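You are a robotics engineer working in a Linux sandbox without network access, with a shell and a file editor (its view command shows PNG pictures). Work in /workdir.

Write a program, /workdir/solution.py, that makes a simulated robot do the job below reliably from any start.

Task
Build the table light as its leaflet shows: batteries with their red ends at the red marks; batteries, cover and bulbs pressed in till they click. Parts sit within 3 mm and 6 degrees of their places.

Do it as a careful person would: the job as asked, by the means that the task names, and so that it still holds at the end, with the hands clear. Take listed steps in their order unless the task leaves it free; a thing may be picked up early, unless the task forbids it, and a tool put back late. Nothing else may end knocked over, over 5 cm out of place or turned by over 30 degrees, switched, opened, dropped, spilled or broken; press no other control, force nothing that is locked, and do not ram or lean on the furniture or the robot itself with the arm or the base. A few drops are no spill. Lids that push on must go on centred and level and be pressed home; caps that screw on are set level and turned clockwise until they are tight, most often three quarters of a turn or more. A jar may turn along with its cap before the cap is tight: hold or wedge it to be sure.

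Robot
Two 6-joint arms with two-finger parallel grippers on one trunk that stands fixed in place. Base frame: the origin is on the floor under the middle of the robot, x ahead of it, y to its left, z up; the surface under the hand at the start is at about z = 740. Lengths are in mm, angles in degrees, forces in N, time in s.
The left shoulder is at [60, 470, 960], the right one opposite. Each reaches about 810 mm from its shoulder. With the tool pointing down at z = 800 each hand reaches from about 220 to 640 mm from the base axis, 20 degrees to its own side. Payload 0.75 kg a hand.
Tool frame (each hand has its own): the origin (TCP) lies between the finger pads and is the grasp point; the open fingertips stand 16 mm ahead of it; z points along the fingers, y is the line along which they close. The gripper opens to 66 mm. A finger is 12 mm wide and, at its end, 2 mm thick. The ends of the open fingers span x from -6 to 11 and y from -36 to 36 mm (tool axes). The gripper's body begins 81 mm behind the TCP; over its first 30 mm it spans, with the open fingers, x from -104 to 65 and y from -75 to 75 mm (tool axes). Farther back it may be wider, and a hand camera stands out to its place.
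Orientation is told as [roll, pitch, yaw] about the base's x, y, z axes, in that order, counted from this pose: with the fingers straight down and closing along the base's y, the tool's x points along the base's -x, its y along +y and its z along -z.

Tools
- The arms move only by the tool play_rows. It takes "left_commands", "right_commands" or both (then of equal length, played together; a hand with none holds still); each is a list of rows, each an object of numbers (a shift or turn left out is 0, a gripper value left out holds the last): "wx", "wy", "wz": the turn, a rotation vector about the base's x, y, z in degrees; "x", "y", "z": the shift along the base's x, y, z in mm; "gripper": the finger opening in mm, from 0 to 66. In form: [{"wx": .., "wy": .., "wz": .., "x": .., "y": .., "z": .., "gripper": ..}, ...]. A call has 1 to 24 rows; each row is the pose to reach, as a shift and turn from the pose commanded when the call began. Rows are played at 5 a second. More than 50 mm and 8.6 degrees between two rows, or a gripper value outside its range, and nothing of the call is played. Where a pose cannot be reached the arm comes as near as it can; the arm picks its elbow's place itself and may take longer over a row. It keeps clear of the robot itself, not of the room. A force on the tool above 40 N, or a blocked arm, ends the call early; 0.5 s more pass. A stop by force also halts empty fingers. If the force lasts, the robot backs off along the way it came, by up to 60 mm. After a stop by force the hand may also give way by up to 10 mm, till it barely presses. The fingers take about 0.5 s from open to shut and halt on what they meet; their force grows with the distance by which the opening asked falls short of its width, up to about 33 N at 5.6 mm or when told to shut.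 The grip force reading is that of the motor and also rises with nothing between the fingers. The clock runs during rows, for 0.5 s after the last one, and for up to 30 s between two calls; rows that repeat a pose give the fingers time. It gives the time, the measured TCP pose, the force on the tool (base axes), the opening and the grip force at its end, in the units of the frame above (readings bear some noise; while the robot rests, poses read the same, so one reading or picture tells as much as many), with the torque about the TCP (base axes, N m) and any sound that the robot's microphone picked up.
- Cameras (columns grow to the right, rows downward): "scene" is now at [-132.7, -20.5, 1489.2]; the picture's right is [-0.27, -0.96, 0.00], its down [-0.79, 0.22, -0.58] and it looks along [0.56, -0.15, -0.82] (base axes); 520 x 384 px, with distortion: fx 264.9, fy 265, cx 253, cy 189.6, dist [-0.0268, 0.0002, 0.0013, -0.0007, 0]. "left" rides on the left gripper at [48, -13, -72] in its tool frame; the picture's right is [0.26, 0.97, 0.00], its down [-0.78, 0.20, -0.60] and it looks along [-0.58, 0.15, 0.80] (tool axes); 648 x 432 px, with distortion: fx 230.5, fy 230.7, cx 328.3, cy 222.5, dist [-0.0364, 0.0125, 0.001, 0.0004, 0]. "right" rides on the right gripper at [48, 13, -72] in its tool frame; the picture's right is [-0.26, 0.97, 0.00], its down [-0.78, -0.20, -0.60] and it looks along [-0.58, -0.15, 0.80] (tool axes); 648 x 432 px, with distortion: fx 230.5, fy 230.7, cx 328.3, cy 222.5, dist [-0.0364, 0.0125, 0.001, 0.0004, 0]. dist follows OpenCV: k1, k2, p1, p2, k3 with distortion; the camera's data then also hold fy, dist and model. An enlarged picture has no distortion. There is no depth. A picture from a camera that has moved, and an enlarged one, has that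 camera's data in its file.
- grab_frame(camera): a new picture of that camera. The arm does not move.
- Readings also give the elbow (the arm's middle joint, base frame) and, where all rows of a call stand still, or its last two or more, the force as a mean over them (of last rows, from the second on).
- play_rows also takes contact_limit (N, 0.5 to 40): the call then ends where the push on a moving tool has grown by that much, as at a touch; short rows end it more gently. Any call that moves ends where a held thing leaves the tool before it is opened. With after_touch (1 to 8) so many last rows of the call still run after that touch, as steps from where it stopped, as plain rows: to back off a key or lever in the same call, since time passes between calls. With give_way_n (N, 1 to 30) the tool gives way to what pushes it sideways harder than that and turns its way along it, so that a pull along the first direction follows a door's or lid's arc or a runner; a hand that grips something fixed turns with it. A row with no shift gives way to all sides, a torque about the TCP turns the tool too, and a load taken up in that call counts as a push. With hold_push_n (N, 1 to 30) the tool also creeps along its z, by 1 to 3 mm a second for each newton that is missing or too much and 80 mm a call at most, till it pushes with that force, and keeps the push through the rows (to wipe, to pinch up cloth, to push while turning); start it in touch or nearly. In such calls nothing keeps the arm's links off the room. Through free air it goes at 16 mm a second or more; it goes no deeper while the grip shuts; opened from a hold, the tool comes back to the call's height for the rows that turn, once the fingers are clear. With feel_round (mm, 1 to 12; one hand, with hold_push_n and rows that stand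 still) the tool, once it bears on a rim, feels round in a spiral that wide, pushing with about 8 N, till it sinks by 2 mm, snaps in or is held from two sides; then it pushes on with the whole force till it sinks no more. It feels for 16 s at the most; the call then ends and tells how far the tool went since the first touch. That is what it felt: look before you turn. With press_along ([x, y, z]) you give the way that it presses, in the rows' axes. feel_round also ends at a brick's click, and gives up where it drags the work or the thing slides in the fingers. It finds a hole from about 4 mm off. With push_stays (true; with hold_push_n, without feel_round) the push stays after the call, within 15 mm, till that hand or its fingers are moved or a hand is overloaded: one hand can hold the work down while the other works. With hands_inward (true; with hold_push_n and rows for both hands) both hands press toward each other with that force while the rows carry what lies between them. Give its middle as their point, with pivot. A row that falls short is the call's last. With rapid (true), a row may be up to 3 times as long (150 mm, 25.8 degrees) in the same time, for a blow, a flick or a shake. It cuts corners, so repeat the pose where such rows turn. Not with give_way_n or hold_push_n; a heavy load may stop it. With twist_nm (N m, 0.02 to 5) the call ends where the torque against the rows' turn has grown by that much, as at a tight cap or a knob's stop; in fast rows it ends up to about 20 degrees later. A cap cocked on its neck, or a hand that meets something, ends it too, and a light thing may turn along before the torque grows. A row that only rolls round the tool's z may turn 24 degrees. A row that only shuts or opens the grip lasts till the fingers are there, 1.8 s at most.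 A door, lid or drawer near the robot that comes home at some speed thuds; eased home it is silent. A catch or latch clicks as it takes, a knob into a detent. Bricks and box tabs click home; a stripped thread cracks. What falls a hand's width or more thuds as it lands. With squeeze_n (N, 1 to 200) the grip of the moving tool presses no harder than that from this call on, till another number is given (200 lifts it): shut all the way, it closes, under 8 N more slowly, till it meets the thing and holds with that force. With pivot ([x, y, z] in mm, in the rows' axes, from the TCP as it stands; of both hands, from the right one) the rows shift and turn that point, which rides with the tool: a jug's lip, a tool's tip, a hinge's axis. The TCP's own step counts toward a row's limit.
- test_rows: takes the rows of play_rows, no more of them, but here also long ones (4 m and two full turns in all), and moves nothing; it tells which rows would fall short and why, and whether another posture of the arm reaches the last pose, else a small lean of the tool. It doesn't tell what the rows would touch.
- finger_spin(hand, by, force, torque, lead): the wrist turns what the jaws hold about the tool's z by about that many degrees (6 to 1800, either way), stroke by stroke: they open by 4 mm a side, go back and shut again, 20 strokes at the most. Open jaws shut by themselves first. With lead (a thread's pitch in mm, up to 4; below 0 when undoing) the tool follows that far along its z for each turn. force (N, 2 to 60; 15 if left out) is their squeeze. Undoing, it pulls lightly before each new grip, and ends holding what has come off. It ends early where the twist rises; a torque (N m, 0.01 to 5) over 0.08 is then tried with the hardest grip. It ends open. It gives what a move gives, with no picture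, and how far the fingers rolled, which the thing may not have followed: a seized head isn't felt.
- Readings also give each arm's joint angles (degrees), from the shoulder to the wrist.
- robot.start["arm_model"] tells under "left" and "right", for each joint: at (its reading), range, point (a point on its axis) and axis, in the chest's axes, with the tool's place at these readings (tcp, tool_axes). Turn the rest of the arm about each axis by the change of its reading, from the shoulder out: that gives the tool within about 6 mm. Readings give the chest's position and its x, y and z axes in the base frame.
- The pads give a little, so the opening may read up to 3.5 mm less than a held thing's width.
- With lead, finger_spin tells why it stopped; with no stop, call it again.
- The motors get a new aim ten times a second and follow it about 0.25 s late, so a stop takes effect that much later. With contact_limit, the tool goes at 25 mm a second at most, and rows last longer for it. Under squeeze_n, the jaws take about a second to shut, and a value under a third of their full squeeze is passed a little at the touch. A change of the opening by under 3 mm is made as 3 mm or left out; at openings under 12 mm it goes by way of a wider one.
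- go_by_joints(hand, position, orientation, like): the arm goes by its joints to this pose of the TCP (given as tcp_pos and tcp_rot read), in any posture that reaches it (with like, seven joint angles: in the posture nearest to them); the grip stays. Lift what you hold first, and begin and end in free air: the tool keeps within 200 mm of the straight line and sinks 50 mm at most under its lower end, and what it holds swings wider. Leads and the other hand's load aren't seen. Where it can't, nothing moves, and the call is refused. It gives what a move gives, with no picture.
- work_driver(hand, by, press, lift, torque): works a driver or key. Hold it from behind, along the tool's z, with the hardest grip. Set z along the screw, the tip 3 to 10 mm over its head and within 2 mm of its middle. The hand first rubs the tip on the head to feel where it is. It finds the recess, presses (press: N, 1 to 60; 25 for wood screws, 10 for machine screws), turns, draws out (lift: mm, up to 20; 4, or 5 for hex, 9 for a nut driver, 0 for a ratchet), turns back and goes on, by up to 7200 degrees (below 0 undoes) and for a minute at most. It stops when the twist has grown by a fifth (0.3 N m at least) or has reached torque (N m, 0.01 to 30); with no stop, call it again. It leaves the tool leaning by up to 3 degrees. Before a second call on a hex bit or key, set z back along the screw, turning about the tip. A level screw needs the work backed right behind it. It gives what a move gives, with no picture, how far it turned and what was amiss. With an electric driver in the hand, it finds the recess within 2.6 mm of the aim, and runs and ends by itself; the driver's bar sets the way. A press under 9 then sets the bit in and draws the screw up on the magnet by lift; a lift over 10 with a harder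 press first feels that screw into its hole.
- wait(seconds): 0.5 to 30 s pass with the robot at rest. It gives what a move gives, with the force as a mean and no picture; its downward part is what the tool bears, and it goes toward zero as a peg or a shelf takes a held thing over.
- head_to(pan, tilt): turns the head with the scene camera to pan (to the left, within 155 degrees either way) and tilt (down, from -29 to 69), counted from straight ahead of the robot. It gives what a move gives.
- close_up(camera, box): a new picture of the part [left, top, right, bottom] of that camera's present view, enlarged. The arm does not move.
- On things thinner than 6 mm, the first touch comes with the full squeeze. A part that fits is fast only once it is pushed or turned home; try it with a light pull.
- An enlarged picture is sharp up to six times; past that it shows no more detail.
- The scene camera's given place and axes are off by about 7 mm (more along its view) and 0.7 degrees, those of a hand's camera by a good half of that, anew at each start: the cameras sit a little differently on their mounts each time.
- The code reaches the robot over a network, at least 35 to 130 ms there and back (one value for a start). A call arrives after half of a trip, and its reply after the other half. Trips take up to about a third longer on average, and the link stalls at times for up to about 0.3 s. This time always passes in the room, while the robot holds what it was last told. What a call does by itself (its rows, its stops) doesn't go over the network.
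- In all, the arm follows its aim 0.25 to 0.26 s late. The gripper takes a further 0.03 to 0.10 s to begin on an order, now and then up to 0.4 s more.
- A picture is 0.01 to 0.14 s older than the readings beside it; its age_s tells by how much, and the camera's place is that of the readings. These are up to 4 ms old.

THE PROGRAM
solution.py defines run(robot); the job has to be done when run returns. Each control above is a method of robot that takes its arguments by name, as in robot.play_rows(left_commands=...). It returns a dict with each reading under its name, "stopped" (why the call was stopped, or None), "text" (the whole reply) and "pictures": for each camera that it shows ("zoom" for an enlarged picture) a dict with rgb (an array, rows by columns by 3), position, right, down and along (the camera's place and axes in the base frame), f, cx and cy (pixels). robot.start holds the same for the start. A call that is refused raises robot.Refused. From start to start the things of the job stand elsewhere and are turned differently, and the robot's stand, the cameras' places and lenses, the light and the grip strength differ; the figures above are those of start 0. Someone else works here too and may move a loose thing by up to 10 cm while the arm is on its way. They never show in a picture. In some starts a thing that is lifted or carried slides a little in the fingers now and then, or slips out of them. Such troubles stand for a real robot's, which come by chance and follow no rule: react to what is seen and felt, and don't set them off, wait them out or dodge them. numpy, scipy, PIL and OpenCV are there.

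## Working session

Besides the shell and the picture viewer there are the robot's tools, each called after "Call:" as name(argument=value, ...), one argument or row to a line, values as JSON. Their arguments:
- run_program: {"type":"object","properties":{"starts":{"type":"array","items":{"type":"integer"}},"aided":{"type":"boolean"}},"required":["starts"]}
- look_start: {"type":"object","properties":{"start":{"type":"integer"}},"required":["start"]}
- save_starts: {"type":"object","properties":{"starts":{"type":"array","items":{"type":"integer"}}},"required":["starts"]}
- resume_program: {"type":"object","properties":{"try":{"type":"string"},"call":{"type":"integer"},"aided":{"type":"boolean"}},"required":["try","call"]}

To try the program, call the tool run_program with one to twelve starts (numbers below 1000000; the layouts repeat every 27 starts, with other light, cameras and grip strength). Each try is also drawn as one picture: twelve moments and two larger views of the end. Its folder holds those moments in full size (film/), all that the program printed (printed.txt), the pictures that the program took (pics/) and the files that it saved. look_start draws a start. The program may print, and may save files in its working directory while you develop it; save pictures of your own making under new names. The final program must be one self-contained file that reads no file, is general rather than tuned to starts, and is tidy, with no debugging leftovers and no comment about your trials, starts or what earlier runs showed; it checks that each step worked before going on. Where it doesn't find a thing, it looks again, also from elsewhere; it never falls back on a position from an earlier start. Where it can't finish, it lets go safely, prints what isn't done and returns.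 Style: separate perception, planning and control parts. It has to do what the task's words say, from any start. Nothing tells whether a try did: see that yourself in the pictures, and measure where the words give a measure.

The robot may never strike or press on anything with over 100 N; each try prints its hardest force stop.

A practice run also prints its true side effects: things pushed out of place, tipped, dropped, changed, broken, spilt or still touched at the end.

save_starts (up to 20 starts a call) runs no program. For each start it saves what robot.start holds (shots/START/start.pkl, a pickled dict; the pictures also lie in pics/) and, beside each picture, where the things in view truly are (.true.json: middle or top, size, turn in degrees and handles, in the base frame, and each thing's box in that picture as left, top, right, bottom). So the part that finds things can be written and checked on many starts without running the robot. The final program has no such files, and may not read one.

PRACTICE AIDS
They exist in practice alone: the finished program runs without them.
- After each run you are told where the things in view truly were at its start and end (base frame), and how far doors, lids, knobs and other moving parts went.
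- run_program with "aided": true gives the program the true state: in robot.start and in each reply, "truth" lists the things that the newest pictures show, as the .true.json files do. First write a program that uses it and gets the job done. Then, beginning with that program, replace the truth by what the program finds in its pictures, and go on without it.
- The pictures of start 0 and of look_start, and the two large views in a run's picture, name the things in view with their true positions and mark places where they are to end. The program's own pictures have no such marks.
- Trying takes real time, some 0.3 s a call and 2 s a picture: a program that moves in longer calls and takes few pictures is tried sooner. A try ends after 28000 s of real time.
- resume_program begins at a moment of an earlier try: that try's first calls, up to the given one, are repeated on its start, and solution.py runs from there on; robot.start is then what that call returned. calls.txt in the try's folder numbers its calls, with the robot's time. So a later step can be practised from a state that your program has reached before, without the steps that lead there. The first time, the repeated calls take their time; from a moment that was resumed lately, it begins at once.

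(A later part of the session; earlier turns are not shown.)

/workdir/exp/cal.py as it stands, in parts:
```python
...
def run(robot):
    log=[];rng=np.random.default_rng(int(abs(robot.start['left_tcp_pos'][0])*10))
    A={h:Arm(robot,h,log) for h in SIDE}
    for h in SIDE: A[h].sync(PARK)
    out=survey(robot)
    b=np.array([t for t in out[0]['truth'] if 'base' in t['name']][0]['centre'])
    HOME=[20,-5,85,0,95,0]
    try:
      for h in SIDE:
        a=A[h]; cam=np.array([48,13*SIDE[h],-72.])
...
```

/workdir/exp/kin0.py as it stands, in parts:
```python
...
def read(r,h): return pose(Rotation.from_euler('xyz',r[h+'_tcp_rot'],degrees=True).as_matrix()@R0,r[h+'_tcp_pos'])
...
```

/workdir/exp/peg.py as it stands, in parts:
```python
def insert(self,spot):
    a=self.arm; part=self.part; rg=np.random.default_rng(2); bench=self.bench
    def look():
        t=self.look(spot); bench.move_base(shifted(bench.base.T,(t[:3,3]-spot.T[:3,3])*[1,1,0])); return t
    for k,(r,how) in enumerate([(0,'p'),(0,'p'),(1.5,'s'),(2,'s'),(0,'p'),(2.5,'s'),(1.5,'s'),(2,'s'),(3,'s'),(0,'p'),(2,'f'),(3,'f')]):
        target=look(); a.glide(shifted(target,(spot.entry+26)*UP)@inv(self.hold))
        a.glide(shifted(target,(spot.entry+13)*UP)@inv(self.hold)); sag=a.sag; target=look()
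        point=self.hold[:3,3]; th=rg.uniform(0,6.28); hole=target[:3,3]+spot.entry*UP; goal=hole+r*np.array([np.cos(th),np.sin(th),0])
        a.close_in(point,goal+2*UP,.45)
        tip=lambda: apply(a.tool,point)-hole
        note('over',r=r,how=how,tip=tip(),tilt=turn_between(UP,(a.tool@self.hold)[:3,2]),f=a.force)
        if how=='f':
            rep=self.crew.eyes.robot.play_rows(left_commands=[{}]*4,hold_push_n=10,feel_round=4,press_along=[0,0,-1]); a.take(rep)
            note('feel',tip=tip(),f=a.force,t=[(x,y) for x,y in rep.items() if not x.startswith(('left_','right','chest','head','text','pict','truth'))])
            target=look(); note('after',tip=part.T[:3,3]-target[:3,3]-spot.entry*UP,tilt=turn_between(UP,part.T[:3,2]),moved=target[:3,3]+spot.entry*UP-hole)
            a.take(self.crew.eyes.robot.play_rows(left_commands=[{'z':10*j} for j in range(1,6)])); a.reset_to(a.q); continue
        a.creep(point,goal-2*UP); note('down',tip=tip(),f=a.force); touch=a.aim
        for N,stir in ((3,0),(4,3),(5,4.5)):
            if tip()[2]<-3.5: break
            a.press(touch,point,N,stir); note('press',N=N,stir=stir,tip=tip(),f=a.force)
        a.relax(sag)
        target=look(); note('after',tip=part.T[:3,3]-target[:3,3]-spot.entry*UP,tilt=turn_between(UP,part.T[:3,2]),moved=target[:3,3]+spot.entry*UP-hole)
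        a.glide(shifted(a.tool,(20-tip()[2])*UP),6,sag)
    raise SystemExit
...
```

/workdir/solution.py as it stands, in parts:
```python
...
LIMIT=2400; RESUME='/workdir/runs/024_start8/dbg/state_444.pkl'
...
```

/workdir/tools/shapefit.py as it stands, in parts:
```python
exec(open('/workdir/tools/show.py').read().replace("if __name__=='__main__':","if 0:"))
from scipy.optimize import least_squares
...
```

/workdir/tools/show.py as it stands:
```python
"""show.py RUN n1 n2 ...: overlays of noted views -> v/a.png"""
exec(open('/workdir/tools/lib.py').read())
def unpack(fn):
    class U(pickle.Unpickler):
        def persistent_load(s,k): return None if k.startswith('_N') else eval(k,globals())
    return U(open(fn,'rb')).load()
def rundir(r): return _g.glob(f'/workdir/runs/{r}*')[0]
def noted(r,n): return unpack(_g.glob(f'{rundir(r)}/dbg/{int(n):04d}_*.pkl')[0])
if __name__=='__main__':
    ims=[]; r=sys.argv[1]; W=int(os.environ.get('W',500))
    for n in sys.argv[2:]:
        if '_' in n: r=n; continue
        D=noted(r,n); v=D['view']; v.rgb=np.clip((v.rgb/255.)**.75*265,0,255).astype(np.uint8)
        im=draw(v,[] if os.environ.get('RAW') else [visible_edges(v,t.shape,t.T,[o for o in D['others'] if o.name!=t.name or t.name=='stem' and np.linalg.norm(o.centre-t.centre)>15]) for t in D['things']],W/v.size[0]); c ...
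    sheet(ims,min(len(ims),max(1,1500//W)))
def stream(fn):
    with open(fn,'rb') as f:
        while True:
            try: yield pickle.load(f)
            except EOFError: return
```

View /workdir/v/a.png

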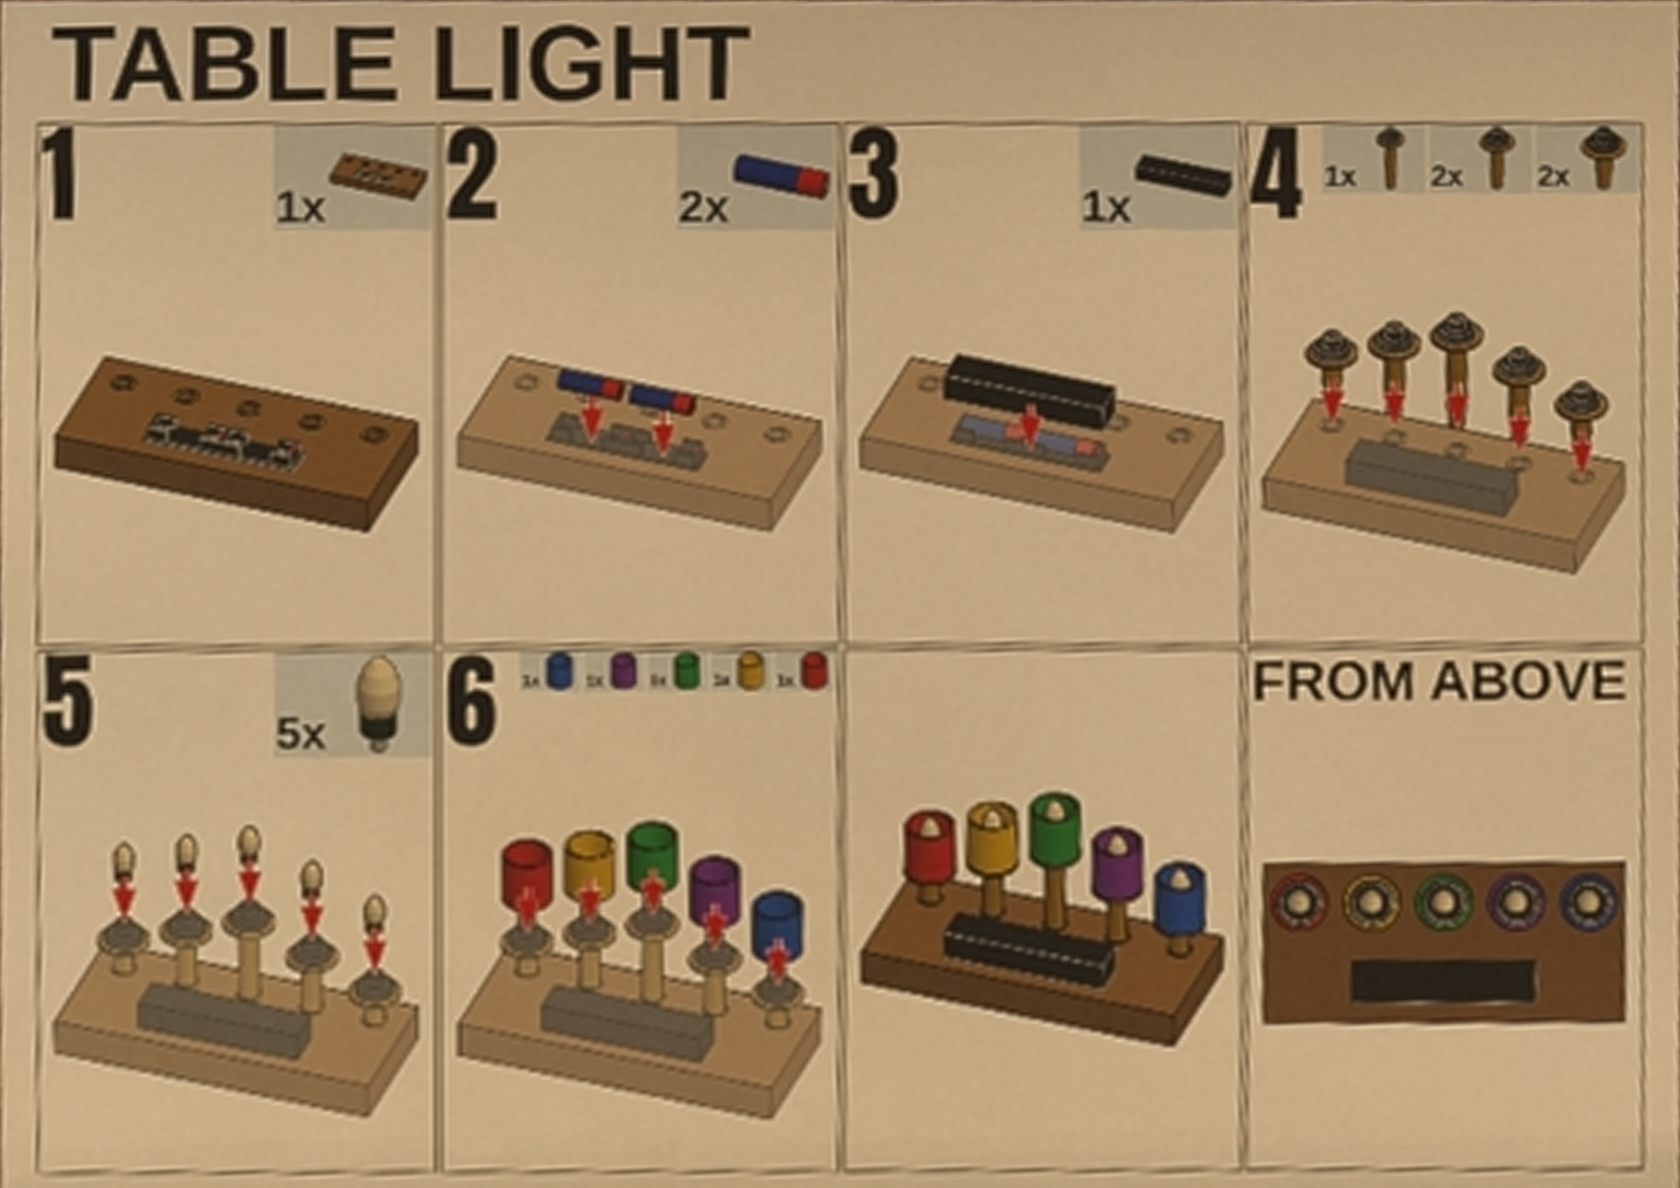

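```bash
cd /workdir
cat > /tmp/a.py <<'E'
exec(open('/workdir/tools/show.py').read().replace("__name__=='__main__'","False"))
for n,k,a,r in stream(rundir('025')+'/dbg/calls.pkl'):
    if 456<=n<=467: print(n,k,r.get('left_tcp_pos'),r.get('left_ft_force'),r.get('heard'), [round(a['left_commands'][-1][c],1) for c in 'xyz'] if 'left_commands' in a else '')
E
python3 /tmp/a.py; sed -n '/^40[3-9] /p;/^57[4-9] /p' runs/025_start8/log.txt | cut -c1-150;  W=750 python3 tools/show.py 025 405 576 125 126 $(ls runs/025_start8/dbg/*_base.pkl | tail -1 | sed 's/.*\/0*//;s/_.*//') $(ls runs/025_start8/dbg/*_guide.pkl | tail -1 | sed 's/.*\/0*//;s/_.*//')
```

```text
456 play_rows [469.2, 36.4, 885.4] [1.1, 0.2, 6.4] None [146.5, -130.0, 64.0]
457 play_rows [469.2, 36.4, 885.3] [0.4, -0.9, 6.8] None [-0.0, -0.0, -0.0]
459 play_rows [473.5, 31.6, 884.3] [-5.6, 5.5, 16.4] None [-0.7, -6.9, -15.8]
461 play_rows [471.0, 30.4, 883.3] [3.1, -1.4, 23.1] snap [-6.7, 6.6, -17.3]
462 play_rows [470.0, 30.2, 881.5] [4.3, -1.2, 25.5] None [-3.9, 0.1, -6.8]
463 play_rows [469.2, 30.1, 880.9] [2.2, -2.5, 27.7] None [2.1, 5.8, -7.4]
464 play_rows [469.2, 30.5, 880.9] [-2.4, 1.7, 27.7] None [2.9, 1.9, -0.7]
465 play_rows [469.4, 31.4, 880.9] [-2.4, 1.2, 28.0] None [0.6, 3.4, -2.5]
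466 play_rows [470.2, 32.0, 866.2] [-1.9, -1.7, 24.9] None [0.3, 2.0, -19.6]
467 play_rows [466.9, 40.3, 833.4] [-2.3, -1.0, -0.3] None [-2.1, 1.9, -6.6]
404 c815 1060s held share=0.91 n=56 d=[-2.0 -0.1 -3.3 0.4 3.6 -0.2] w=13.60
405 c815 1060s guide share=0.98 n=121 d=[0.7 -0.7 0.9 0.3 0.1 -0.0]
406 c815 1060s seated off=[1.2 3.7 0.6 3.5 -1.0 -0.0] high=0.56 f=[0.0 0.4 1.5] clicked=False
408 c818 1063s guide share=0.96 n=119 d=[-0.2 0.0 0.4 -0.0 0.0 -0.0]
409 c818 1063s loose share=0.92 n=108 like=0.96
575 c966 1280s held share=0.96 n=45 d=[-2.6 -0.1 -1.4 0.1 -1.0 -0.1] w=13.60
576 c966 1280s guide share=0.97 n=133 d=[0.0 -0.2 0.7 0.0 0.2 0.0]
577 c966 1280s seated off=[0.7 1.8 -0.9 0.3 -0.4 -0.0] high=-0.89 f=[-0.2 -0.5 0.9] clicked=False
579 c969 1284s guide share=0.87 n=71 d=[0.1 -1.0 0.8 0.0 -0.1 0.0]
```

View /workdir/v/a.png

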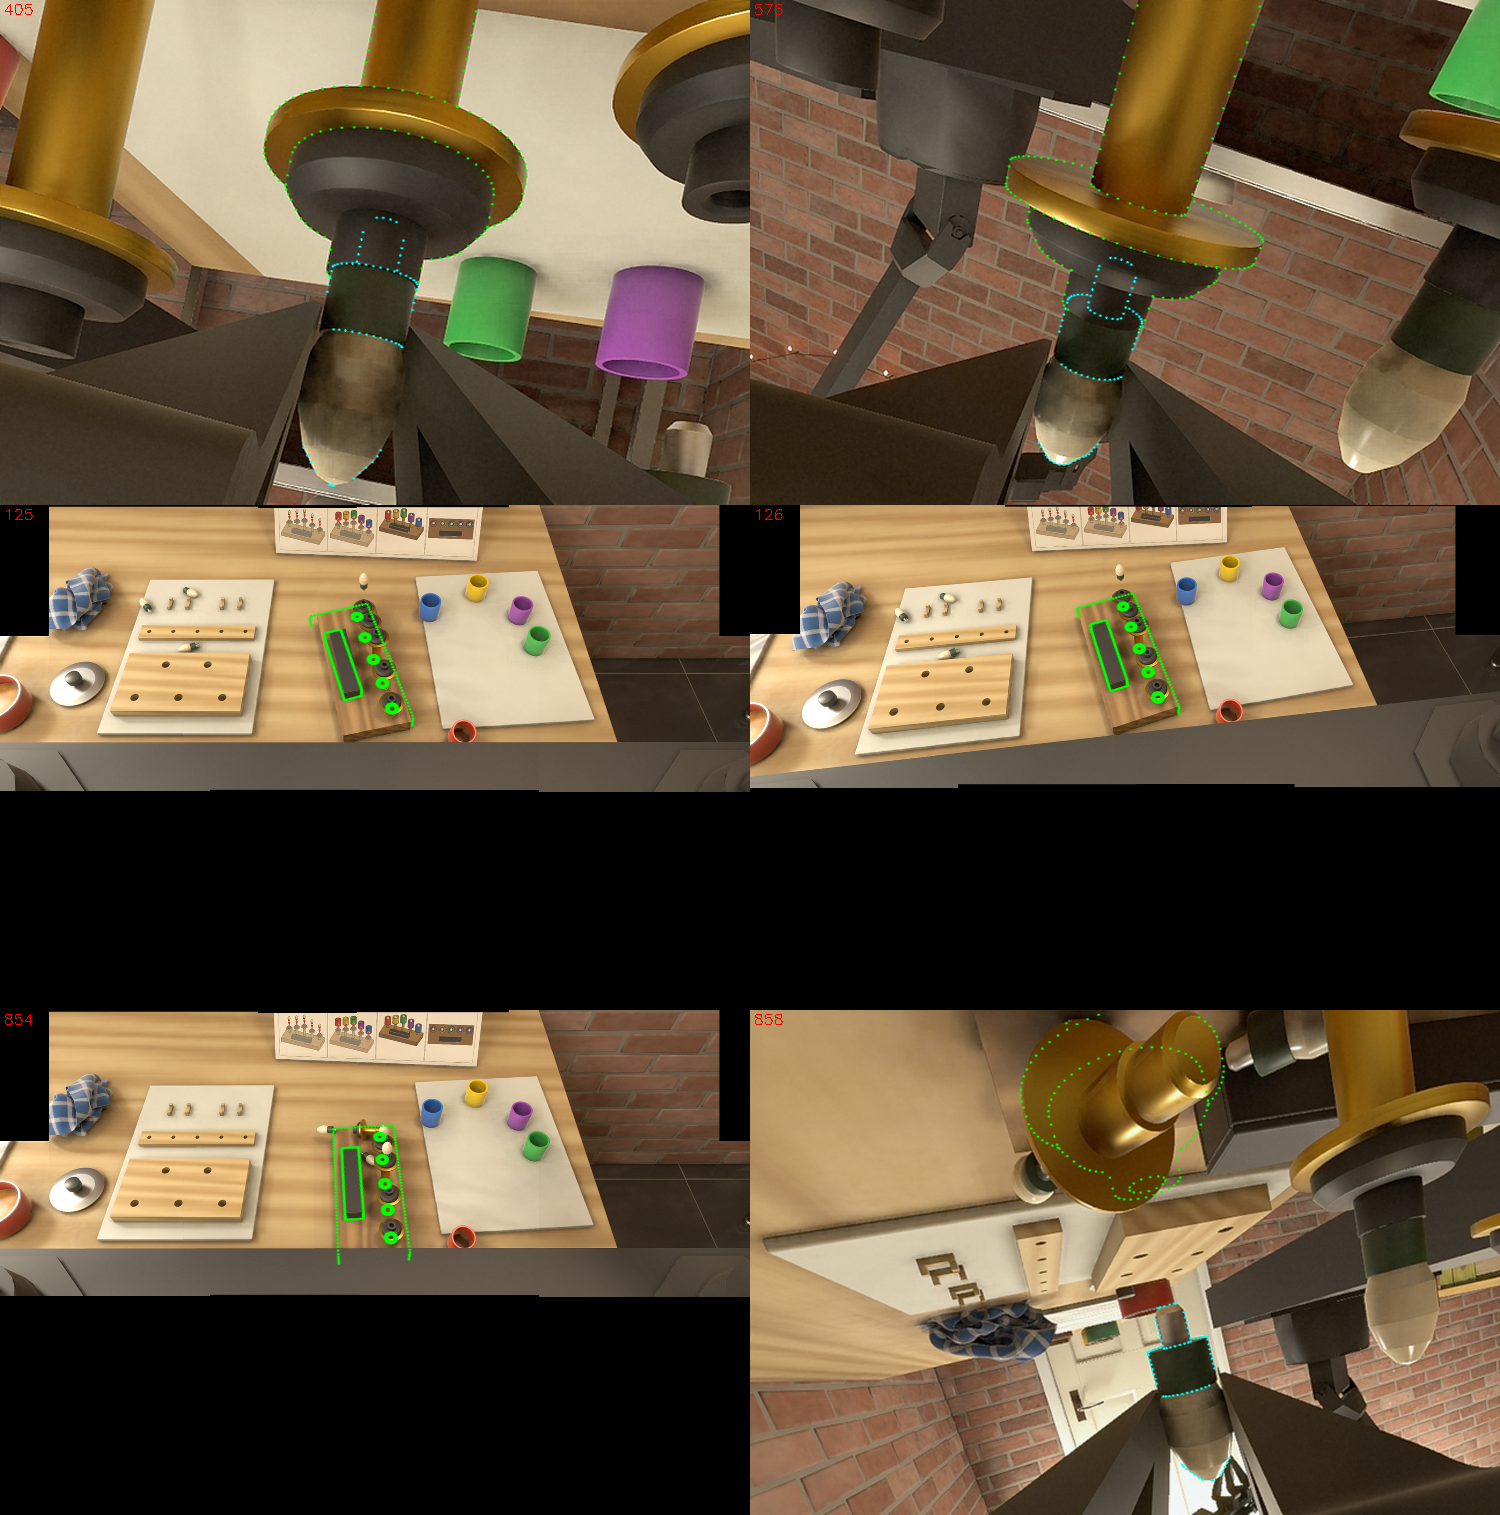

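```bash
cd /workdir && cat src/i_find.py | sed -n '1,275p'; sed -n '/^def find_fingers/,$p' src/i_find.py
```

```text
# ======================================================================================
# Perception, part 5: finding the things
# ======================================================================================

ROW_SLOPE = 0.2  # how the row of lights sinks toward the right in the leaflet's drawing
SURE, LIKELY = 0.65, 0.28
ON_TABLE = spread(15, 15, 10, 1.0, 1.0, 4)


class Blob:
    """A patch of a picture, laid out on the level plane at height z."""

    def __init__(self, view, outline, z):
        flat = view.at_height(outline, z)[:, :2].astype(np.float32)
        (x, y), sides, turn = cv2.minAreaRect(flat)
        self.centre, self.area = np.array([x, y, z]), cv2.contourArea(flat)
        self.length, self.width = max(sides), min(sides)
        self.yaw = turn if sides[0] >= sides[1] else turn + 90
        self.outline, self.pixel = outline, outline.mean(axis=0)


def blobs(view, mask, z):
    outlines, family = cv2.findContours(mask.astype(np.uint8), cv2.RETR_CCOMP, cv2.CHAIN_APPROX_NONE)
    found = [Blob(view, outline[:, 0].astype(float), z) for i, outline in enumerate(outlines)
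             if len(outline) > 10 and family[0, i, 3] < 0]
    return [blob for blob in found if on_bench(blob.centre)]


def on_bench(point):
    return 150 < point[0] < 800 and abs(point[1]) < 720


def tidy_mask(mask, close, erase):
    """The mask with gaps of so many pixels closed, and then specks of so many erased."""
    mask = mask.astype(np.uint8)
    for operation, size in ((cv2.MORPH_CLOSE, close), (cv2.MORPH_OPEN, erase)):
        size = 2 * int(size / 2) + 1
        mask = cv2.morphologyEx(mask, operation, cv2.getStructuringElement(cv2.MORPH_ELLIPSE, (size, size)))
    return mask


def best_fit(view, name, shape, poses, radius, keep=3, lean=np.eye(4)):
    """The thing on the table that fits the view best, from a number of rough poses, with its fit."""
    thing = Thing(name, shape, np.eye(4))
    slid = sorted((slide_pose(view, thing, T @ lean, (), radius, 4.0) for T in poses), key=lambda s: -s[0])
    fits = []
    for _, T in slid[:keep]:
        thing.T = flat_pose(*view.at_height(view.project(T[:3, 3]), TABLE_Z)[:2], flat_place(T)[2]) @ lean
        fits.append(track(thing, [view], (), ON_TABLE))
    fit = max(fits, key=lambda fit: fit.share * min(fit.count, 100), default=None)
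    if fit is None or fit.share < 0.55:
        return None, None
    thing.T = flat_pose(*flat_place(fit.T)) @ lean
    return thing, fit


def find_base(view, shape):
    """The base, from the black battery holder on it."""
    grey = view.blurred().max(axis=2)
    bench = [(x, y, TABLE_Z) for x in range(320, 600, 20) for y in range(-300, 300, 20)]
    level = np.median(sample(grey, view.project(bench)[None]))
    holders = [blob for share in (0.3, 0.42)
               for blob in blobs(view, tidy_mask(grey < share * level, 7, 5), TABLE_Z + 37)
               if 85 < blob.length < 150 and blob.width < 50]
    poses = [flat_pose(*blob.centre[:2], blob.yaw + turn) @ pose(p=(0, -HOLDER_Y, 0))
             for blob in holders for turn in (0, 180)]
    return best_fit(view, "base", shape, poses, 16)


def find_mat(view, name, shape, ys):
    poses = [flat_pose(x, y, 0) for x in range(370, 620, 60) for y in ys]
    return best_fit(view, name, shape, poses, 45, keep=4)


def find_leaflet(view):
    poses = [flat_pose(x, y, yaw) for x in range(600, 830, 70) for y in range(-300, 260, 60) for yaw in (-5, 5)]
    return best_fit(view, "leaflet", LEAFLET, poses, 50, keep=4, lean=LEAFLET_LEAN)


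def read_leaflet(view, leaflet):
    """The shades' colours and the stems' lengths along the base's x, from the leaflet's picture of
    the finished light; None if that does not show."""
    across, up = np.meshgrid(np.arange(0, -105, -0.5), np.arange(10, 135, 0.5))
    points = apply(leaflet.T, np.stack([0 * up, across, up], axis=-1).reshape(-1, 3))
    paper = points[::97]
    painting = Painting(view, paper, np.full(paper.shape, 0.9), [leaflet])
    likely, found = PAINT_TABLE[painting.codes_at(points)].reshape(*up.shape, -1), []
    for colour in SHADES:
        count, _, sizes, middles = cv2.connectedComponentsWithStats(
            tidy_mask(likely[..., PAINT[colour]] > 0.5, 5, 9))
        if count < 2:
            return None
        found.append((*middles[1 + sizes[1:, cv2.CC_STAT_AREA].argmax()] / 2, colour))
    along, height, colours = zip(*sorted(found))
    if np.abs(np.diff(along) / np.mean(np.diff(along)) - 1).max() > 0.35:
        return None
    ranks = np.argsort(np.argsort(np.array(height) + ROW_SLOPE * np.array(along)))
    return colours, [KIT_STEMS[rank] for rank in ranks]


def find_fingers(view, said_mount):
    """The fit of a hand's open fingers, in its tool frame with the camera where it is said to be."""
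    own, jaws = View(view.rgb, view.f, view.centre, said_mount), Thing("jaws", JAWS, np.eye(4))
    J = lever(own.eye, jaws.centre) @ block_diag(said_mount[:3, :3], said_mount[:3, :3])
    doubt = J @ spread(3.5, 3.5, 6, 0.4, 0.4, 0.4) @ J.T
    starts = [slide_pose(own, jaws, pose(p=depth * said_mount[:3, 2]), (), 10, 0.8)[1]
              for depth in range(-15, 16, 5)]
    return max((align(jaws, [own], (), doubt, 3.0, start) for start in starts), key=lambda fit: fit.share)


def on_axis(origin, axis):
    """A pose at the origin whose z is the axis."""
    return pose(rot(turn_between(UP, axis)), origin)


def directions(count):
    """So many directions, spread evenly; the first is straight up."""
    z, turn = np.linspace(1, -1, count), 2.39996 * np.arange(count)
    return np.c_[np.sqrt(1 - z * z) * np.cos(turn), np.sqrt(1 - z * z) * np.sin(turn), z]


def heap(blob):
    """A stand-in for an unknown thing, as wide as its patch and narrowing upward."""
    half, height = np.array([blob.length, blob.width]) / 2, min(0.45 * blob.width, 80)
    steps = [((-k * half[0], k * half[0]), (-k * half[1], k * half[1]), (0, h * height))
             for k, h in ((0.8, 0.35), (0.6, 1.0))]
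    return Thing("clutter", Blocks([], plain=steps), flat_pose(*blob.centre[:2], blob.yaw), berth=-6.0)


class Kind:
    """A kind of turned part: a stencil for each of its sizes; the patches that give one away, as
    (paint, least and most area, distance from the part's top); the tilts at which it comes to
    rest; and the likeness that it usually has."""

    def __init__(self, name, shapes, paints, clues, rests, usual, hollow=0.0):
        self.name, self.clues, self.rests, self.usual = name, clues, np.array(rests, float), usual
        self.stencils = [Stencil(shape, paints, hollow) for shape in shapes]

    def rested(self, axes):
        """The axes, tipped to the nearest tilt at which the part rests."""
        tilt = np.radians(self.rests[np.abs(angle_between(axes, UP)[:, None] - self.rests).argmin(axis=1)])
        return np.c_[unit(axes[:, :2]) * np.sin(tilt)[:, None], np.cos(tilt)]


KINDS = {kind.name: kind for kind in [
    Kind("battery", [BATTERY], ["blue", "red"], [("red", 50, 330, 7), ("blue", 120, 800, 32)], [90], 0.85),
    Kind("bulb", [BULB], [None, "collar", "glass"], [("collar", 25, 220, 26), ("glass", 90, 420, 12)],
         [0, 86], 0.75),
    Kind("stem", STEMS.values(), ["yellow"] * 3 + ["black"] * 2,
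         [("black", 150, 1200, 9), ("yellow", 300, 2400, 35)], [0, 84], 0.65),
    *[Kind(colour + " shade", [shape], [colour], [(colour, 400, 3200, 20)], [0, 90], 0.8, hollow=17.0)
      for colour, shape in SHADES.items()]]}


def refit(part, views, others, doubt):
    """The best fit of a part's edges, begun where it is believed to be or with it at rest there."""
    axis = KINDS[part.name].rested(part.T[None, :3, 2])[0]
    at_rest = twist_pose(np.r_[0, 0, 0, turn_between(part.T[:3, 2], axis)], part.centre) @ part.T
    return max((align(part, views, others, doubt, 4.0, start) for start in (at_rest, part.T)),
               key=lambda fit: fit.share)


class Search:
    """Looks for loose parts in a set of views."""

    def __init__(self, bench, views):
        self.bench, self.chance = bench, np.random.default_rng(0)
        scenery = (bench.tray, bench.base, bench.leaflet)
        self.paintings = [Painting(view, *bench.swatches(), scenery) for view in views]
        for painting in self.paintings:
            painting.blank(bench.base, bench.base.shape.solids[1:])
            for part in bench.parts:
                painting.blank(part)

    def find(self, kind, wanted):
        """Adds up to so many parts of the kind to the bench, and gives them."""
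        found, doubtful = [], []
        for view, pixel, below_top in self._clues(kind):
            if len(found) == wanted:
                break
            part = self._best_at(kind, view, pixel, below_top)
            if part is not None and self._is_new(part):
                (found if part.credit > SURE else doubtful).append(part)
                if part.credit > SURE:
                    self._keep(part)
        for part in sorted(doubtful, key=lambda part: -part.credit):
            if len(found) < wanted and part.credit > LIKELY and self._is_new(part):
                found.append(self._keep(part))
        self.rejected = [part for part in doubtful if self._is_new(part)]  #D
        return found

    def find_cover(self):
        views, fits = [painting.view for painting in self.paintings], []
        for painting in self.paintings:
            for blob in blobs(painting.view, tidy_mask(painting.share("black", "collar") > 0.5, 7, 7), TABLE_Z + 20):
                if 95 < blob.length < 170 and 22 < blob.width < 70 and not any(fit.share > 0.75 for fit in fits):
                    cover = Thing("cover", COVER, flat_pose(*blob.centre[:2], blob.yaw, self.bench.floor(blob.centre)))
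                    fits.append(align(cover, views, self.bench.sight_blockers(), spread(8, 8, 4, 3, 3, 6), 9.0))
        fit = max(fits, key=lambda fit: fit.share * min(fit.count, 100), default=None)
        if fit is None or fit.share < 0.5:
            return []
        return [self._keep(Thing("cover", COVER, fit.T))]

    def find_clutter(self):
        """Adds a heap for each big thing on the bench that the first view shows and the kit lacks."""
        painting, bench = self.paintings[0], self.bench
        foreign = painting.share("mat", "black", "red", "green", "purple", "blue") > 0.5
        foreign = foreign.astype(np.uint8)
        for thing in (bench.tray, bench.mat):
            outline = painting.view.project(apply(thing.T, thing.shape.solids[0].corners * [1.02, 1.03, 1]))
            cv2.fillConvexPoly(foreign, cv2.convexHull(outline.astype(np.int32)), 0)
        x, y = bench.tray.centre[:2]
        zone = [(x + dx, side, TABLE_Z) for dx in (-150, 230) for side in (bench.mat.centre[1], y + 410)]
        cv2.fillConvexPoly(foreign, cv2.convexHull(
            painting.view.project(apply(bench.leaflet.T, bench.leaflet.corners)).astype(np.int32)), 0)
        foreign &= cv2.fillConvexPoly(0 * foreign, cv2.convexHull(painting.view.project(zone).astype(np.int32)), 1)
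        for blob in blobs(painting.view, tidy_mask(foreign, 9, 21), TABLE_Z + 15):
            if blob.area > 3800:
                bench.clutter.append(heap(blob))

    def _is_new(self, part):
        """Whether the part takes room that no known thing takes."""
        axis = apply(part.T, np.linspace(0.2, 0.8, 5)[:, None] * part.shape.length * UP)
        return self.bench.holds(part.centre) and all(other.distance(axis).min() > 2 for other in self.bench.parts)

    def _keep(self, part):
        for painting in self.paintings:
            painting.blank(part)
        self.bench.parts.append(part)
        return part

    def _clues(self, kind):
        for paint, least, most, below_top in kind.clues:
            for painting in self.paintings:
                view = painting.view
                for blob in blobs(view, tidy_mask(painting.share(paint) > 0.5, 5, 3), TABLE_Z + 20):
                    area = cv2.contourArea(blob.outline.astype(np.float32)) / view.scale(blob.centre) ** 2
                    u, v = blob.outline.astype(int).T
                    if least < area < most and np.mean(painting.codes[v, u] == UNSEEN) < 0.6:
                        yield view, blob.pixel, below_top

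    def _afloat(self, shape, tops, axes):
        """How far the part would be above what is under it, and above the table."""
        z, r = np.array([spot for profile, _ in shape.pieces for spot in profile], float).T
        spots = tops[:, None] + (z[:, None] - shape.length) * axes[:, None]
        lowest = spots[..., 2] - r * np.sqrt(np.maximum(1 - axes[:, 2:] ** 2, 0))
        floor = np.minimum(self.bench.floor(spots), np.where(axes[:, 2:] > 0.9, TABLE_Z + MAT_TOP, np.inf))
        return (lowest - floor).min(axis=1), lowest.min(axis=1) - TABLE_Z

    def _score(self, kind, stencil, paintings, tops, axes):
        """The likeness, lowered where the part would lean, float or lie within the table."""
        over_floor, over_table = self._afloat(stencil.shape, tops, axes)
        amiss = np.clip(over_floor - 2, 0, 20) / 40 + np.maximum(-over_table - 2, 0) / 15
        amiss += 0.07 * np.minimum(angle_between(axes, kind.rested(axes)) / 6, 1)
        return stencil.likeness(paintings, tops - stencil.shape.length * axes, axes) / (1 + amiss)

    def _best_at(self, kind, view, pixel, below_top):
        """The part of that kind that best explains a patch at the pixel, with the credit that its
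        colours and its edges give it."""
        heights = np.arange(TABLE_Z + 5, TABLE_Z + 45 + kind.stencils[-1].shape.length - below_top, 6)
        anchors = np.array([view.at_height(pixel, z) for z in heights])
        paintings = [painting for painting in self.paintings if painting.view.shows(anchors).any()]
        ways = directions(110)[:55 + 55 * ("shade" not in kind.name)]
        axes = np.repeat(ways, len(anchors), axis=0)
        tops = np.tile(anchors, (len(ways), 1)) + below_top * axes
        score = kind.stencils[0].likeness(paintings, tops - kind.stencils[0].shape.length * axes, axes)
        best = (score - 0.0005 * tops[:, 2]).argmax()
        if score[best] < 0.25:
            return None
        climbs = [self._climb(kind, stencil, paintings, tops[best], axes[best]) for stencil in kind.stencils]
        parts, least = [], max(0.3, 0.9 * max(score for score, _ in climbs))
        for score, part in climbs:
            views = [painting.view for painting in paintings if painting.view.shows(part.centre).any()]
def find_fingers(view, said_mount):
    """The fit of a hand's open fingers, in its tool frame with the camera where it is said to be."""
    own, jaws = View(view.rgb, view.f, view.centre, said_mount), Thing("jaws", JAWS, np.eye(4))
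    J = lever(own.eye, jaws.centre) @ block_diag(said_mount[:3, :3], said_mount[:3, :3])
    doubt = J @ spread(3.5, 3.5, 6, 0.4, 0.4, 0.4) @ J.T
    starts = [slide_pose(own, jaws, pose(p=depth * said_mount[:3, 2]), (), 10, 0.8)[1]
              for depth in range(-15, 16, 5)]
    return max((align(jaws, [own], (), doubt, 3.0, start) for start in starts), key=lambda fit: fit.share)


def on_axis(origin, axis):
    """A pose at the origin whose z is the axis."""
    return pose(rot(turn_between(UP, axis)), origin)


def directions(count):
    """So many directions, spread evenly; the first is straight up."""
    z, turn = np.linspace(1, -1, count), 2.39996 * np.arange(count)
    return np.c_[np.sqrt(1 - z * z) * np.cos(turn), np.sqrt(1 - z * z) * np.sin(turn), z]


def heap(blob):
    """A stand-in for an unknown thing, as wide as its patch and narrowing upward."""
    half, height = np.array([blob.length, blob.width]) / 2, min(0.45 * blob.width, 80)
    steps = [((-k * half[0], k * half[0]), (-k * half[1], k * half[1]), (0, h * height))
             for k, h in ((0.8, 0.35), (0.6, 1.0))]
    return Thing("clutter", Blocks([], plain=steps), flat_pose(*blob.centre[:2], blob.yaw), berth=-6.0)


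class Kind:
    """A kind of turned part: a stencil for each of its sizes; the patches that give one away, as
    (paint, least and most area, distance from the part's top); the tilts at which it comes to
    rest; and the likeness that it usually has."""

    def __init__(self, name, shapes, paints, clues, rests, usual, hollow=0.0):
        self.name, self.clues, self.rests, self.usual = name, clues, np.array(rests, float), usual
        self.stencils = [Stencil(shape, paints, hollow) for shape in shapes]

    def rested(self, axes):
        """The axes, tipped to the nearest tilt at which the part rests."""
        tilt = np.radians(self.rests[np.abs(angle_between(axes, UP)[:, None] - self.rests).argmin(axis=1)])
        return np.c_[unit(axes[:, :2]) * np.sin(tilt)[:, None], np.cos(tilt)]


KINDS = {kind.name: kind for kind in [
    Kind("battery", [BATTERY], ["blue", "red"], [("red", 50, 330, 7), ("blue", 120, 800, 32)], [90], 0.85),
    Kind("bulb", [BULB], [None, "collar", "glass"], [("collar", 25, 220, 26), ("glass", 90, 420, 12)],
         [0, 86], 0.75),
    Kind("stem", STEMS.values(), ["yellow"] * 3 + ["black"] * 2,
         [("black", 150, 1200, 9), ("yellow", 300, 2400, 35)], [0, 84], 0.65),
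    *[Kind(colour + " shade", [shape], [colour], [(colour, 400, 3200, 20)], [0, 90], 0.8, hollow=17.0)
      for colour, shape in SHADES.items()]]}


def refit(part, views, others, doubt):
    """The best fit of a part's edges, begun where it is believed to be or with it at rest there."""
    axis = KINDS[part.name].rested(part.T[None, :3, 2])[0]
    at_rest = twist_pose(np.r_[0, 0, 0, turn_between(part.T[:3, 2], axis)], part.centre) @ part.T
    return max((align(part, views, others, doubt, 4.0, start) for start in (at_rest, part.T)),
               key=lambda fit: fit.share)


class Search:
    """Looks for loose parts in a set of views."""

    def __init__(self, bench, views):
        self.bench, self.chance = bench, np.random.default_rng(0)
        scenery = (bench.tray, bench.base, bench.leaflet)
        self.paintings = [Painting(view, *bench.swatches(), scenery) for view in views]
        for painting in self.paintings:
            painting.blank(bench.base, bench.base.shape.solids[1:])
            for part in bench.parts:
                painting.blank(part)

    def find(self, kind, wanted):
        """Adds up to so many parts of the kind to the bench, and gives them."""
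        found, doubtful = [], []
        for view, pixel, below_top in self._clues(kind):
            if len(found) == wanted:
                break
            part = self._best_at(kind, view, pixel, below_top)
            if part is not None and self._is_new(part):
                (found if part.credit > SURE else doubtful).append(part)
                if part.credit > SURE:
                    self._keep(part)
        for part in sorted(doubtful, key=lambda part: -part.credit):
            if len(found) < wanted and part.credit > LIKELY and self._is_new(part):
                found.append(self._keep(part))
        self.rejected = [part for part in doubtful if self._is_new(part)]  #D
        return found

    def find_cover(self):
        views, fits = [painting.view for painting in self.paintings], []
        for painting in self.paintings:
            for blob in blobs(painting.view, tidy_mask(painting.share("black", "collar") > 0.5, 7, 7), TABLE_Z + 20):
                if 95 < blob.length < 170 and 22 < blob.width < 70 and not any(fit.share > 0.75 for fit in fits):
                    cover = Thing("cover", COVER, flat_pose(*blob.centre[:2], blob.yaw, self.bench.floor(blob.centre)))
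                    fits.append(align(cover, views, self.bench.sight_blockers(), spread(8, 8, 4, 3, 3, 6), 9.0))
        fit = max(fits, key=lambda fit: fit.share * min(fit.count, 100), default=None)
        if fit is None or fit.share < 0.5:
            return []
        return [self._keep(Thing("cover", COVER, fit.T))]

    def find_clutter(self):
        """Adds a heap for each big thing on the bench that the first view shows and the kit lacks."""
        painting, bench = self.paintings[0], self.bench
        foreign = painting.share("mat", "black", "red", "green", "purple", "blue") > 0.5
        foreign = foreign.astype(np.uint8)
        for thing in (bench.tray, bench.mat):
            outline = painting.view.project(apply(thing.T, thing.shape.solids[0].corners * [1.02, 1.03, 1]))
            cv2.fillConvexPoly(foreign, cv2.convexHull(outline.astype(np.int32)), 0)
        x, y = bench.tray.centre[:2]
        zone = [(x + dx, side, TABLE_Z) for dx in (-150, 230) for side in (bench.mat.centre[1], y + 410)]
        cv2.fillConvexPoly(foreign, cv2.convexHull(
            painting.view.project(apply(bench.leaflet.T, bench.leaflet.corners)).astype(np.int32)), 0)
        foreign &= cv2.fillConvexPoly(0 * foreign, cv2.convexHull(painting.view.project(zone).astype(np.int32)), 1)
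        for blob in blobs(painting.view, tidy_mask(foreign, 9, 21), TABLE_Z + 15):
            if blob.area > 3800:
                bench.clutter.append(heap(blob))

    def _is_new(self, part):
        """Whether the part takes room that no known thing takes."""
        axis = apply(part.T, np.linspace(0.2, 0.8, 5)[:, None] * part.shape.length * UP)
        return self.bench.holds(part.centre) and all(other.distance(axis).min() > 2 for other in self.bench.parts)

    def _keep(self, part):
        for painting in self.paintings:
            painting.blank(part)
        self.bench.parts.append(part)
        return part

    def _clues(self, kind):
        for paint, least, most, below_top in kind.clues:
            for painting in self.paintings:
                view = painting.view
                for blob in blobs(view, tidy_mask(painting.share(paint) > 0.5, 5, 3), TABLE_Z + 20):
                    area = cv2.contourArea(blob.outline.astype(np.float32)) / view.scale(blob.centre) ** 2
                    u, v = blob.outline.astype(int).T
                    if least < area < most and np.mean(painting.codes[v, u] == UNSEEN) < 0.6:
                        yield view, blob.pixel, below_top

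    def _afloat(self, shape, tops, axes):
        """How far the part would be above what is under it, and above the table."""
        z, r = np.array([spot for profile, _ in shape.pieces for spot in profile], float).T
        spots = tops[:, None] + (z[:, None] - shape.length) * axes[:, None]
        lowest = spots[..., 2] - r * np.sqrt(np.maximum(1 - axes[:, 2:] ** 2, 0))
        floor = np.minimum(self.bench.floor(spots), np.where(axes[:, 2:] > 0.9, TABLE_Z + MAT_TOP, np.inf))
        return (lowest - floor).min(axis=1), lowest.min(axis=1) - TABLE_Z

    def _score(self, kind, stencil, paintings, tops, axes):
        """The likeness, lowered where the part would lean, float or lie within the table."""
        over_floor, over_table = self._afloat(stencil.shape, tops, axes)
        amiss = np.clip(over_floor - 2, 0, 20) / 40 + np.maximum(-over_table - 2, 0) / 15
        amiss += 0.07 * np.minimum(angle_between(axes, kind.rested(axes)) / 6, 1)
        return stencil.likeness(paintings, tops - stencil.shape.length * axes, axes) / (1 + amiss)

    def _best_at(self, kind, view, pixel, below_top):
        """The part of that kind that best explains a patch at the pixel, with the credit that its
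        colours and its edges give it."""
        heights = np.arange(TABLE_Z + 5, TABLE_Z + 45 + kind.stencils[-1].shape.length - below_top, 6)
        anchors = np.array([view.at_height(pixel, z) for z in heights])
        paintings = [painting for painting in self.paintings if painting.view.shows(anchors).any()]
        ways = directions(110)[:55 + 55 * ("shade" not in kind.name)]
        axes = np.repeat(ways, len(anchors), axis=0)
        tops = np.tile(anchors, (len(ways), 1)) + below_top * axes
        score = kind.stencils[0].likeness(paintings, tops - kind.stencils[0].shape.length * axes, axes)
        best = (score - 0.0005 * tops[:, 2]).argmax()
        if score[best] < 0.25:
            return None
        climbs = [self._climb(kind, stencil, paintings, tops[best], axes[best]) for stencil in kind.stencils]
        parts, least = [], max(0.3, 0.9 * max(score for score, _ in climbs))
        for score, part in climbs:
            views = [painting.view for painting in paintings if painting.view.shows(part.centre).any()]
            if score > least and views:
                fit = refit(part, views, self.bench.sight_blockers(), spread(3, 3, 3, 7, 7, 7))
                part.T, part.credit = fit.T, min(score / kind.usual, 1) ** 1.5 * fit.share
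                part.dbg=(round(score/kind.usual,2),round(fit.share,2))  #D
                parts.append(part)
        return max(parts, key=lambda part: part.credit, default=None)

    def _climb(self, kind, stencil, paintings, top, axis):
        """Betters a pose by trying others round it; half of them are put at rest."""
        length = stencil.shape.length
        for size in (5.0, 4.0, 3.0, 2.0, 1.3, 0.8):
            steps = size * np.vstack([np.zeros(6), self.chance.normal(size=(119, 6)) * 0.7])
            axes = unit(length * axis + steps[:, :3] - 1.5 * steps[:, 3:])
            tops = top + steps[:, :3]
            rested = kind.rested(axes[60:])
            tops[60:] += min(length, 40) / 2 * (rested - axes[60:])
            axes[60:] = rested
            tops[90:, 2] -= self._afloat(stencil.shape, tops[90:], axes[90:])[0]
            score = self._score(kind, stencil, paintings, tops, axes)
            top, axis = tops[score.argmax()], axes[score.argmax()]
        return score.max(), Thing(kind.name, stencil.shape, on_axis(top - length * axis, axis))
```

```bash
cd /workdir && cat src/h_paint.py
```

```text
# ======================================================================================
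# Perception, part 4: telling things by their colours
# ======================================================================================

# Each paint's colour, in a light in which the mats read (1, 1, 1), and its range of brightness.
PAINTS = {"mat": ((1.0, 1.0, 1.0), 0.58, 1.5), "wood": ((0.88, 0.71, 0.51), 0.3, 1.4),
          "walnut": ((0.76, 0.56, 0.38), 0.1, 1.1), "black": ((1.0, 1.0, 1.0), 0.02, 0.46),
          "yellow": ((0.68, 0.5, 0.12), 0.25, 1.6), "glass": ((1.0, 0.94, 0.8), 0.75, 1.6),
          "collar": ((0.26, 0.35, 0.27), 0.1, 0.5), "red": ((0.8, 0.19, 0.14), 0.25, 1.4),
          "green": ((0.23, 0.58, 0.26), 0.25, 1.2), "purple": ((0.56, 0.26, 0.69), 0.25, 1.2),
          "blue": ((0.22, 0.36, 0.76), 0.2, 1.3)}
PAINT = {name: i for i, name in enumerate(PAINTS)}
LEVELS = 64
UNSEEN = LEVELS ** 3


def paint_table():
    """For each colour code, how likely it is each paint. The last code, UNSEEN, is none of them."""
    level = 1.6 * ((np.arange(LEVELS, dtype=np.float32) + 0.5) / LEVELS) ** 2
    rgb = np.stack(np.meshgrid(level, level, level, indexing="ij"), axis=-1).reshape(-1, 3)
    hue, bright = rgb / rgb.sum(axis=1, keepdims=True), np.log(rgb.max(axis=1))
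    likely = []
    for colour, dim, light in PAINTS.values():
        own = np.array(colour, np.float32) / sum(colour)
        width = 0.012 + 0.17 * np.linalg.norm(own - 1 / 3) + 0.005 / (rgb.max(axis=1) + 0.05)
        off = ((hue - own) ** 2).sum(axis=1) / width ** 2
        off += (np.maximum(np.maximum(np.log(dim) - bright, bright - np.log(light)), 0) / 0.1) ** 2
        likely.append((1 + off / 6) ** -8)
    likely = np.array(likely, np.float32).T
    return np.vstack([likely / (likely.sum(axis=1, keepdims=True) + 1e-5), np.zeros(len(PAINTS), np.float32)])


PAINT_TABLE = paint_table()


class Painting:
    """A view as colour codes, white-balanced on points whose colours are known, with the depth
    at which the scenery ends its sight."""

    def __init__(self, view, points, colours, scenery):
        self.view, seen = view, view.shows(points)
        picture = view.blurred()
        if seen.sum() > 20:
            white = np.median(sample(picture, view.project(points[seen])[None])[0] / colours[seen], axis=0)
        else:
            white = picture.mean(axis=(0, 1)) / PAINTS["wood"][0]
        level = np.minimum(np.sqrt(picture / (1.6 * np.maximum(white, 1))) * LEVELS, LEVELS - 1)
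        self.codes = level.astype(np.int32) @ np.array([LEVELS ** 2, LEVELS, 1], np.int32)
        self.codes[view.rgb.max(axis=2) == 0] = UNSEEN
        self.codes[[0, -1]] = self.codes[:, [0, -1]] = UNSEEN
        for blind in view.blinds:
            self._blank(apply(view.T, blind.corners))
        pixels = np.stack(np.meshgrid(*(np.arange(2, size + 4, 4) for size in view.size)), axis=-1)
        far = view.eye + 2000 * view.ray(pixels.reshape(-1, 2))
        met = [solid.met_at(apply(inv(thing.T), far), apply(inv(thing.T), view.eye), 0.0)
               for thing in scenery for solid in thing.shape.solids[:3]]
        self.depth = 2000 * np.min(met, axis=0).reshape(pixels.shape[:2])

    def _blank(self, corners):
        outline = cv2.convexHull(np.clip(self.view.project(corners), -2e4, 2e4).astype(np.int32))
        cv2.fillConvexPoly(self.codes, outline, UNSEEN)

    def blank(self, thing, solids=None, swell=1.5):
        """Takes what a known thing covers out of the picture."""
        if self.view.depth(apply(thing.T, thing.corners)).min() > 10:
            for solid in solids or thing.shape.solids:
                outward = np.sign(solid.corners - solid.corners.mean(axis=0))
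                self._blank(apply(thing.T, solid.corners + swell * outward))

    def share(self, *paints):
        return PAINT_TABLE[:, [PAINT[paint] for paint in paints]].sum(axis=1)[self.codes]

    def codes_at(self, points):
        u, v = np.moveaxis(np.clip(self.view.project(points) + 0.5, 0, self.view.size - 1).astype(int), -1, 0)
        return np.where(self.view.depth(points) < self.depth[v // 4, u // 4] + 14, self.codes[v, u], UNSEEN)


def far_apart(points, count):
    """So many of the points, spread evenly among them."""
    away, chosen = -np.linalg.norm(points - points.mean(axis=0), axis=1), []
    for i in range(count):
        chosen.append(points[away.argmax()])
        from_it = np.linalg.norm(points - chosen[-1], axis=1)
        away = np.minimum(away, from_it) if i else from_it
    return np.array(chosen)


class Stencil:
    """The paints that a turned shape shows, for each ten degrees between its axis and the line of
    sight: spots (along the axis as seen, across it, toward the eye) on each piece and round it."""

    def __init__(self, shape, paints, hollow=0.0):
        self.shape = shape
        own = sorted({PAINT[paint] for paint in paints if paint})
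        self.table = np.c_[PAINT_TABLE[:, own], 1 - PAINT_TABLE[:, own].sum(axis=1)]
        self.column = np.repeat(np.arange(len(own) + 1), 18)
        pieces = np.array([own.index(PAINT[paint]) if paint else len(own) + 1 for paint in paints] + [-1])
        sides = [self._side(angle, pieces, len(own), hollow) for angle in np.radians(np.arange(5, 180, 10))]
        self.spots, self.weights = (np.array(part, np.float32) for part in zip(*sides))

    def _side(self, angle, pieces, count, hollow):
        sin, cos, origin = np.sin(angle), np.cos(angle), np.array([30, 30])
        drawn = np.full((60, 140), -1, np.int32)
        for i, solid in list(enumerate(self.shape.solids))[::1 if cos > 0 else -1]:
            flat = solid.corners @ np.array([[-cos, 0, sin], [0, 1, 0]]).T + origin
            cv2.fillConvexPoly(drawn, cv2.convexHull(np.round(flat).astype(np.int32)), i)
        away = cv2.distanceTransform((drawn < 0).astype(np.uint8), cv2.DIST_L2, 3)
        v, u = np.mgrid[:60, :140] - origin[:, None, None]
        through = np.all([np.hypot((u - z * sin) / cos, v) < hollow for z in (0, self.shape.length)], axis=0)
        inner = [cv2.distanceTransform(((pieces[drawn] == i) & ~through).astype(np.uint8), cv2.DIST_L2, 3)
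                 for i in range(count)]
        masks = [depth > np.clip(depth.max() - 1, 1, 2.2) for depth in inner]
        spots, weights = [], []
        for mask in masks + [(away > 3) & (away < 6)]:
            every = np.c_[u[mask], v[mask]] if mask.any() else np.zeros((1, 2))
            chosen = far_apart(every, 18)
            depth = np.clip(chosen[:, 0] / sin, 0, self.shape.length) * cos if sin > 0.5 else \
                np.full(18, self.shape.length * max(cos, 0))
            spots.append(np.c_[chosen, depth])
            weights.append(np.full(18, min(np.sqrt(mask.sum()), 12.0)))
        return np.vstack(spots), np.concatenate(weights) / np.sum(weights)

    def likeness(self, paintings, origins, axes):
        """How well the shape at each origin and axis agrees with the paintings, from 0 to 1."""
        hits = np.full((len(axes), self.column.max() + 1), 0.03, np.float32)
        seen = np.full_like(hits, 0.07)
        for painting in paintings:
            eye = painting.view.eye
            sight = unit(eye - origins - axes * self.shape.length / 2)
            cos = (sight * axes).sum(axis=1, keepdims=True)
            along = unit(axes - cos * sight)
            side = (np.degrees(np.arccos(np.clip(cos[:, 0], -0.999, 0.999))) / 10).astype(int)
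            points = origins[:, None] + self.spots[side] @ np.stack([along, np.cross(sight, along), sight], axis=1)
            codes = painting.codes_at(points)
            weight = self.weights[side] * (codes != UNSEEN)
            hits += (weight * self.table[codes, self.column]).reshape(len(axes), -1, 18).sum(axis=2)
            seen += weight.reshape(len(axes), -1, 18).sum(axis=2)
        share, weight = hits / seen, np.sqrt(seen[:, :-1])
        return share[:, -1] * np.exp((weight * np.log(share[:, :-1])).sum(axis=1) / weight.sum(axis=1))
```

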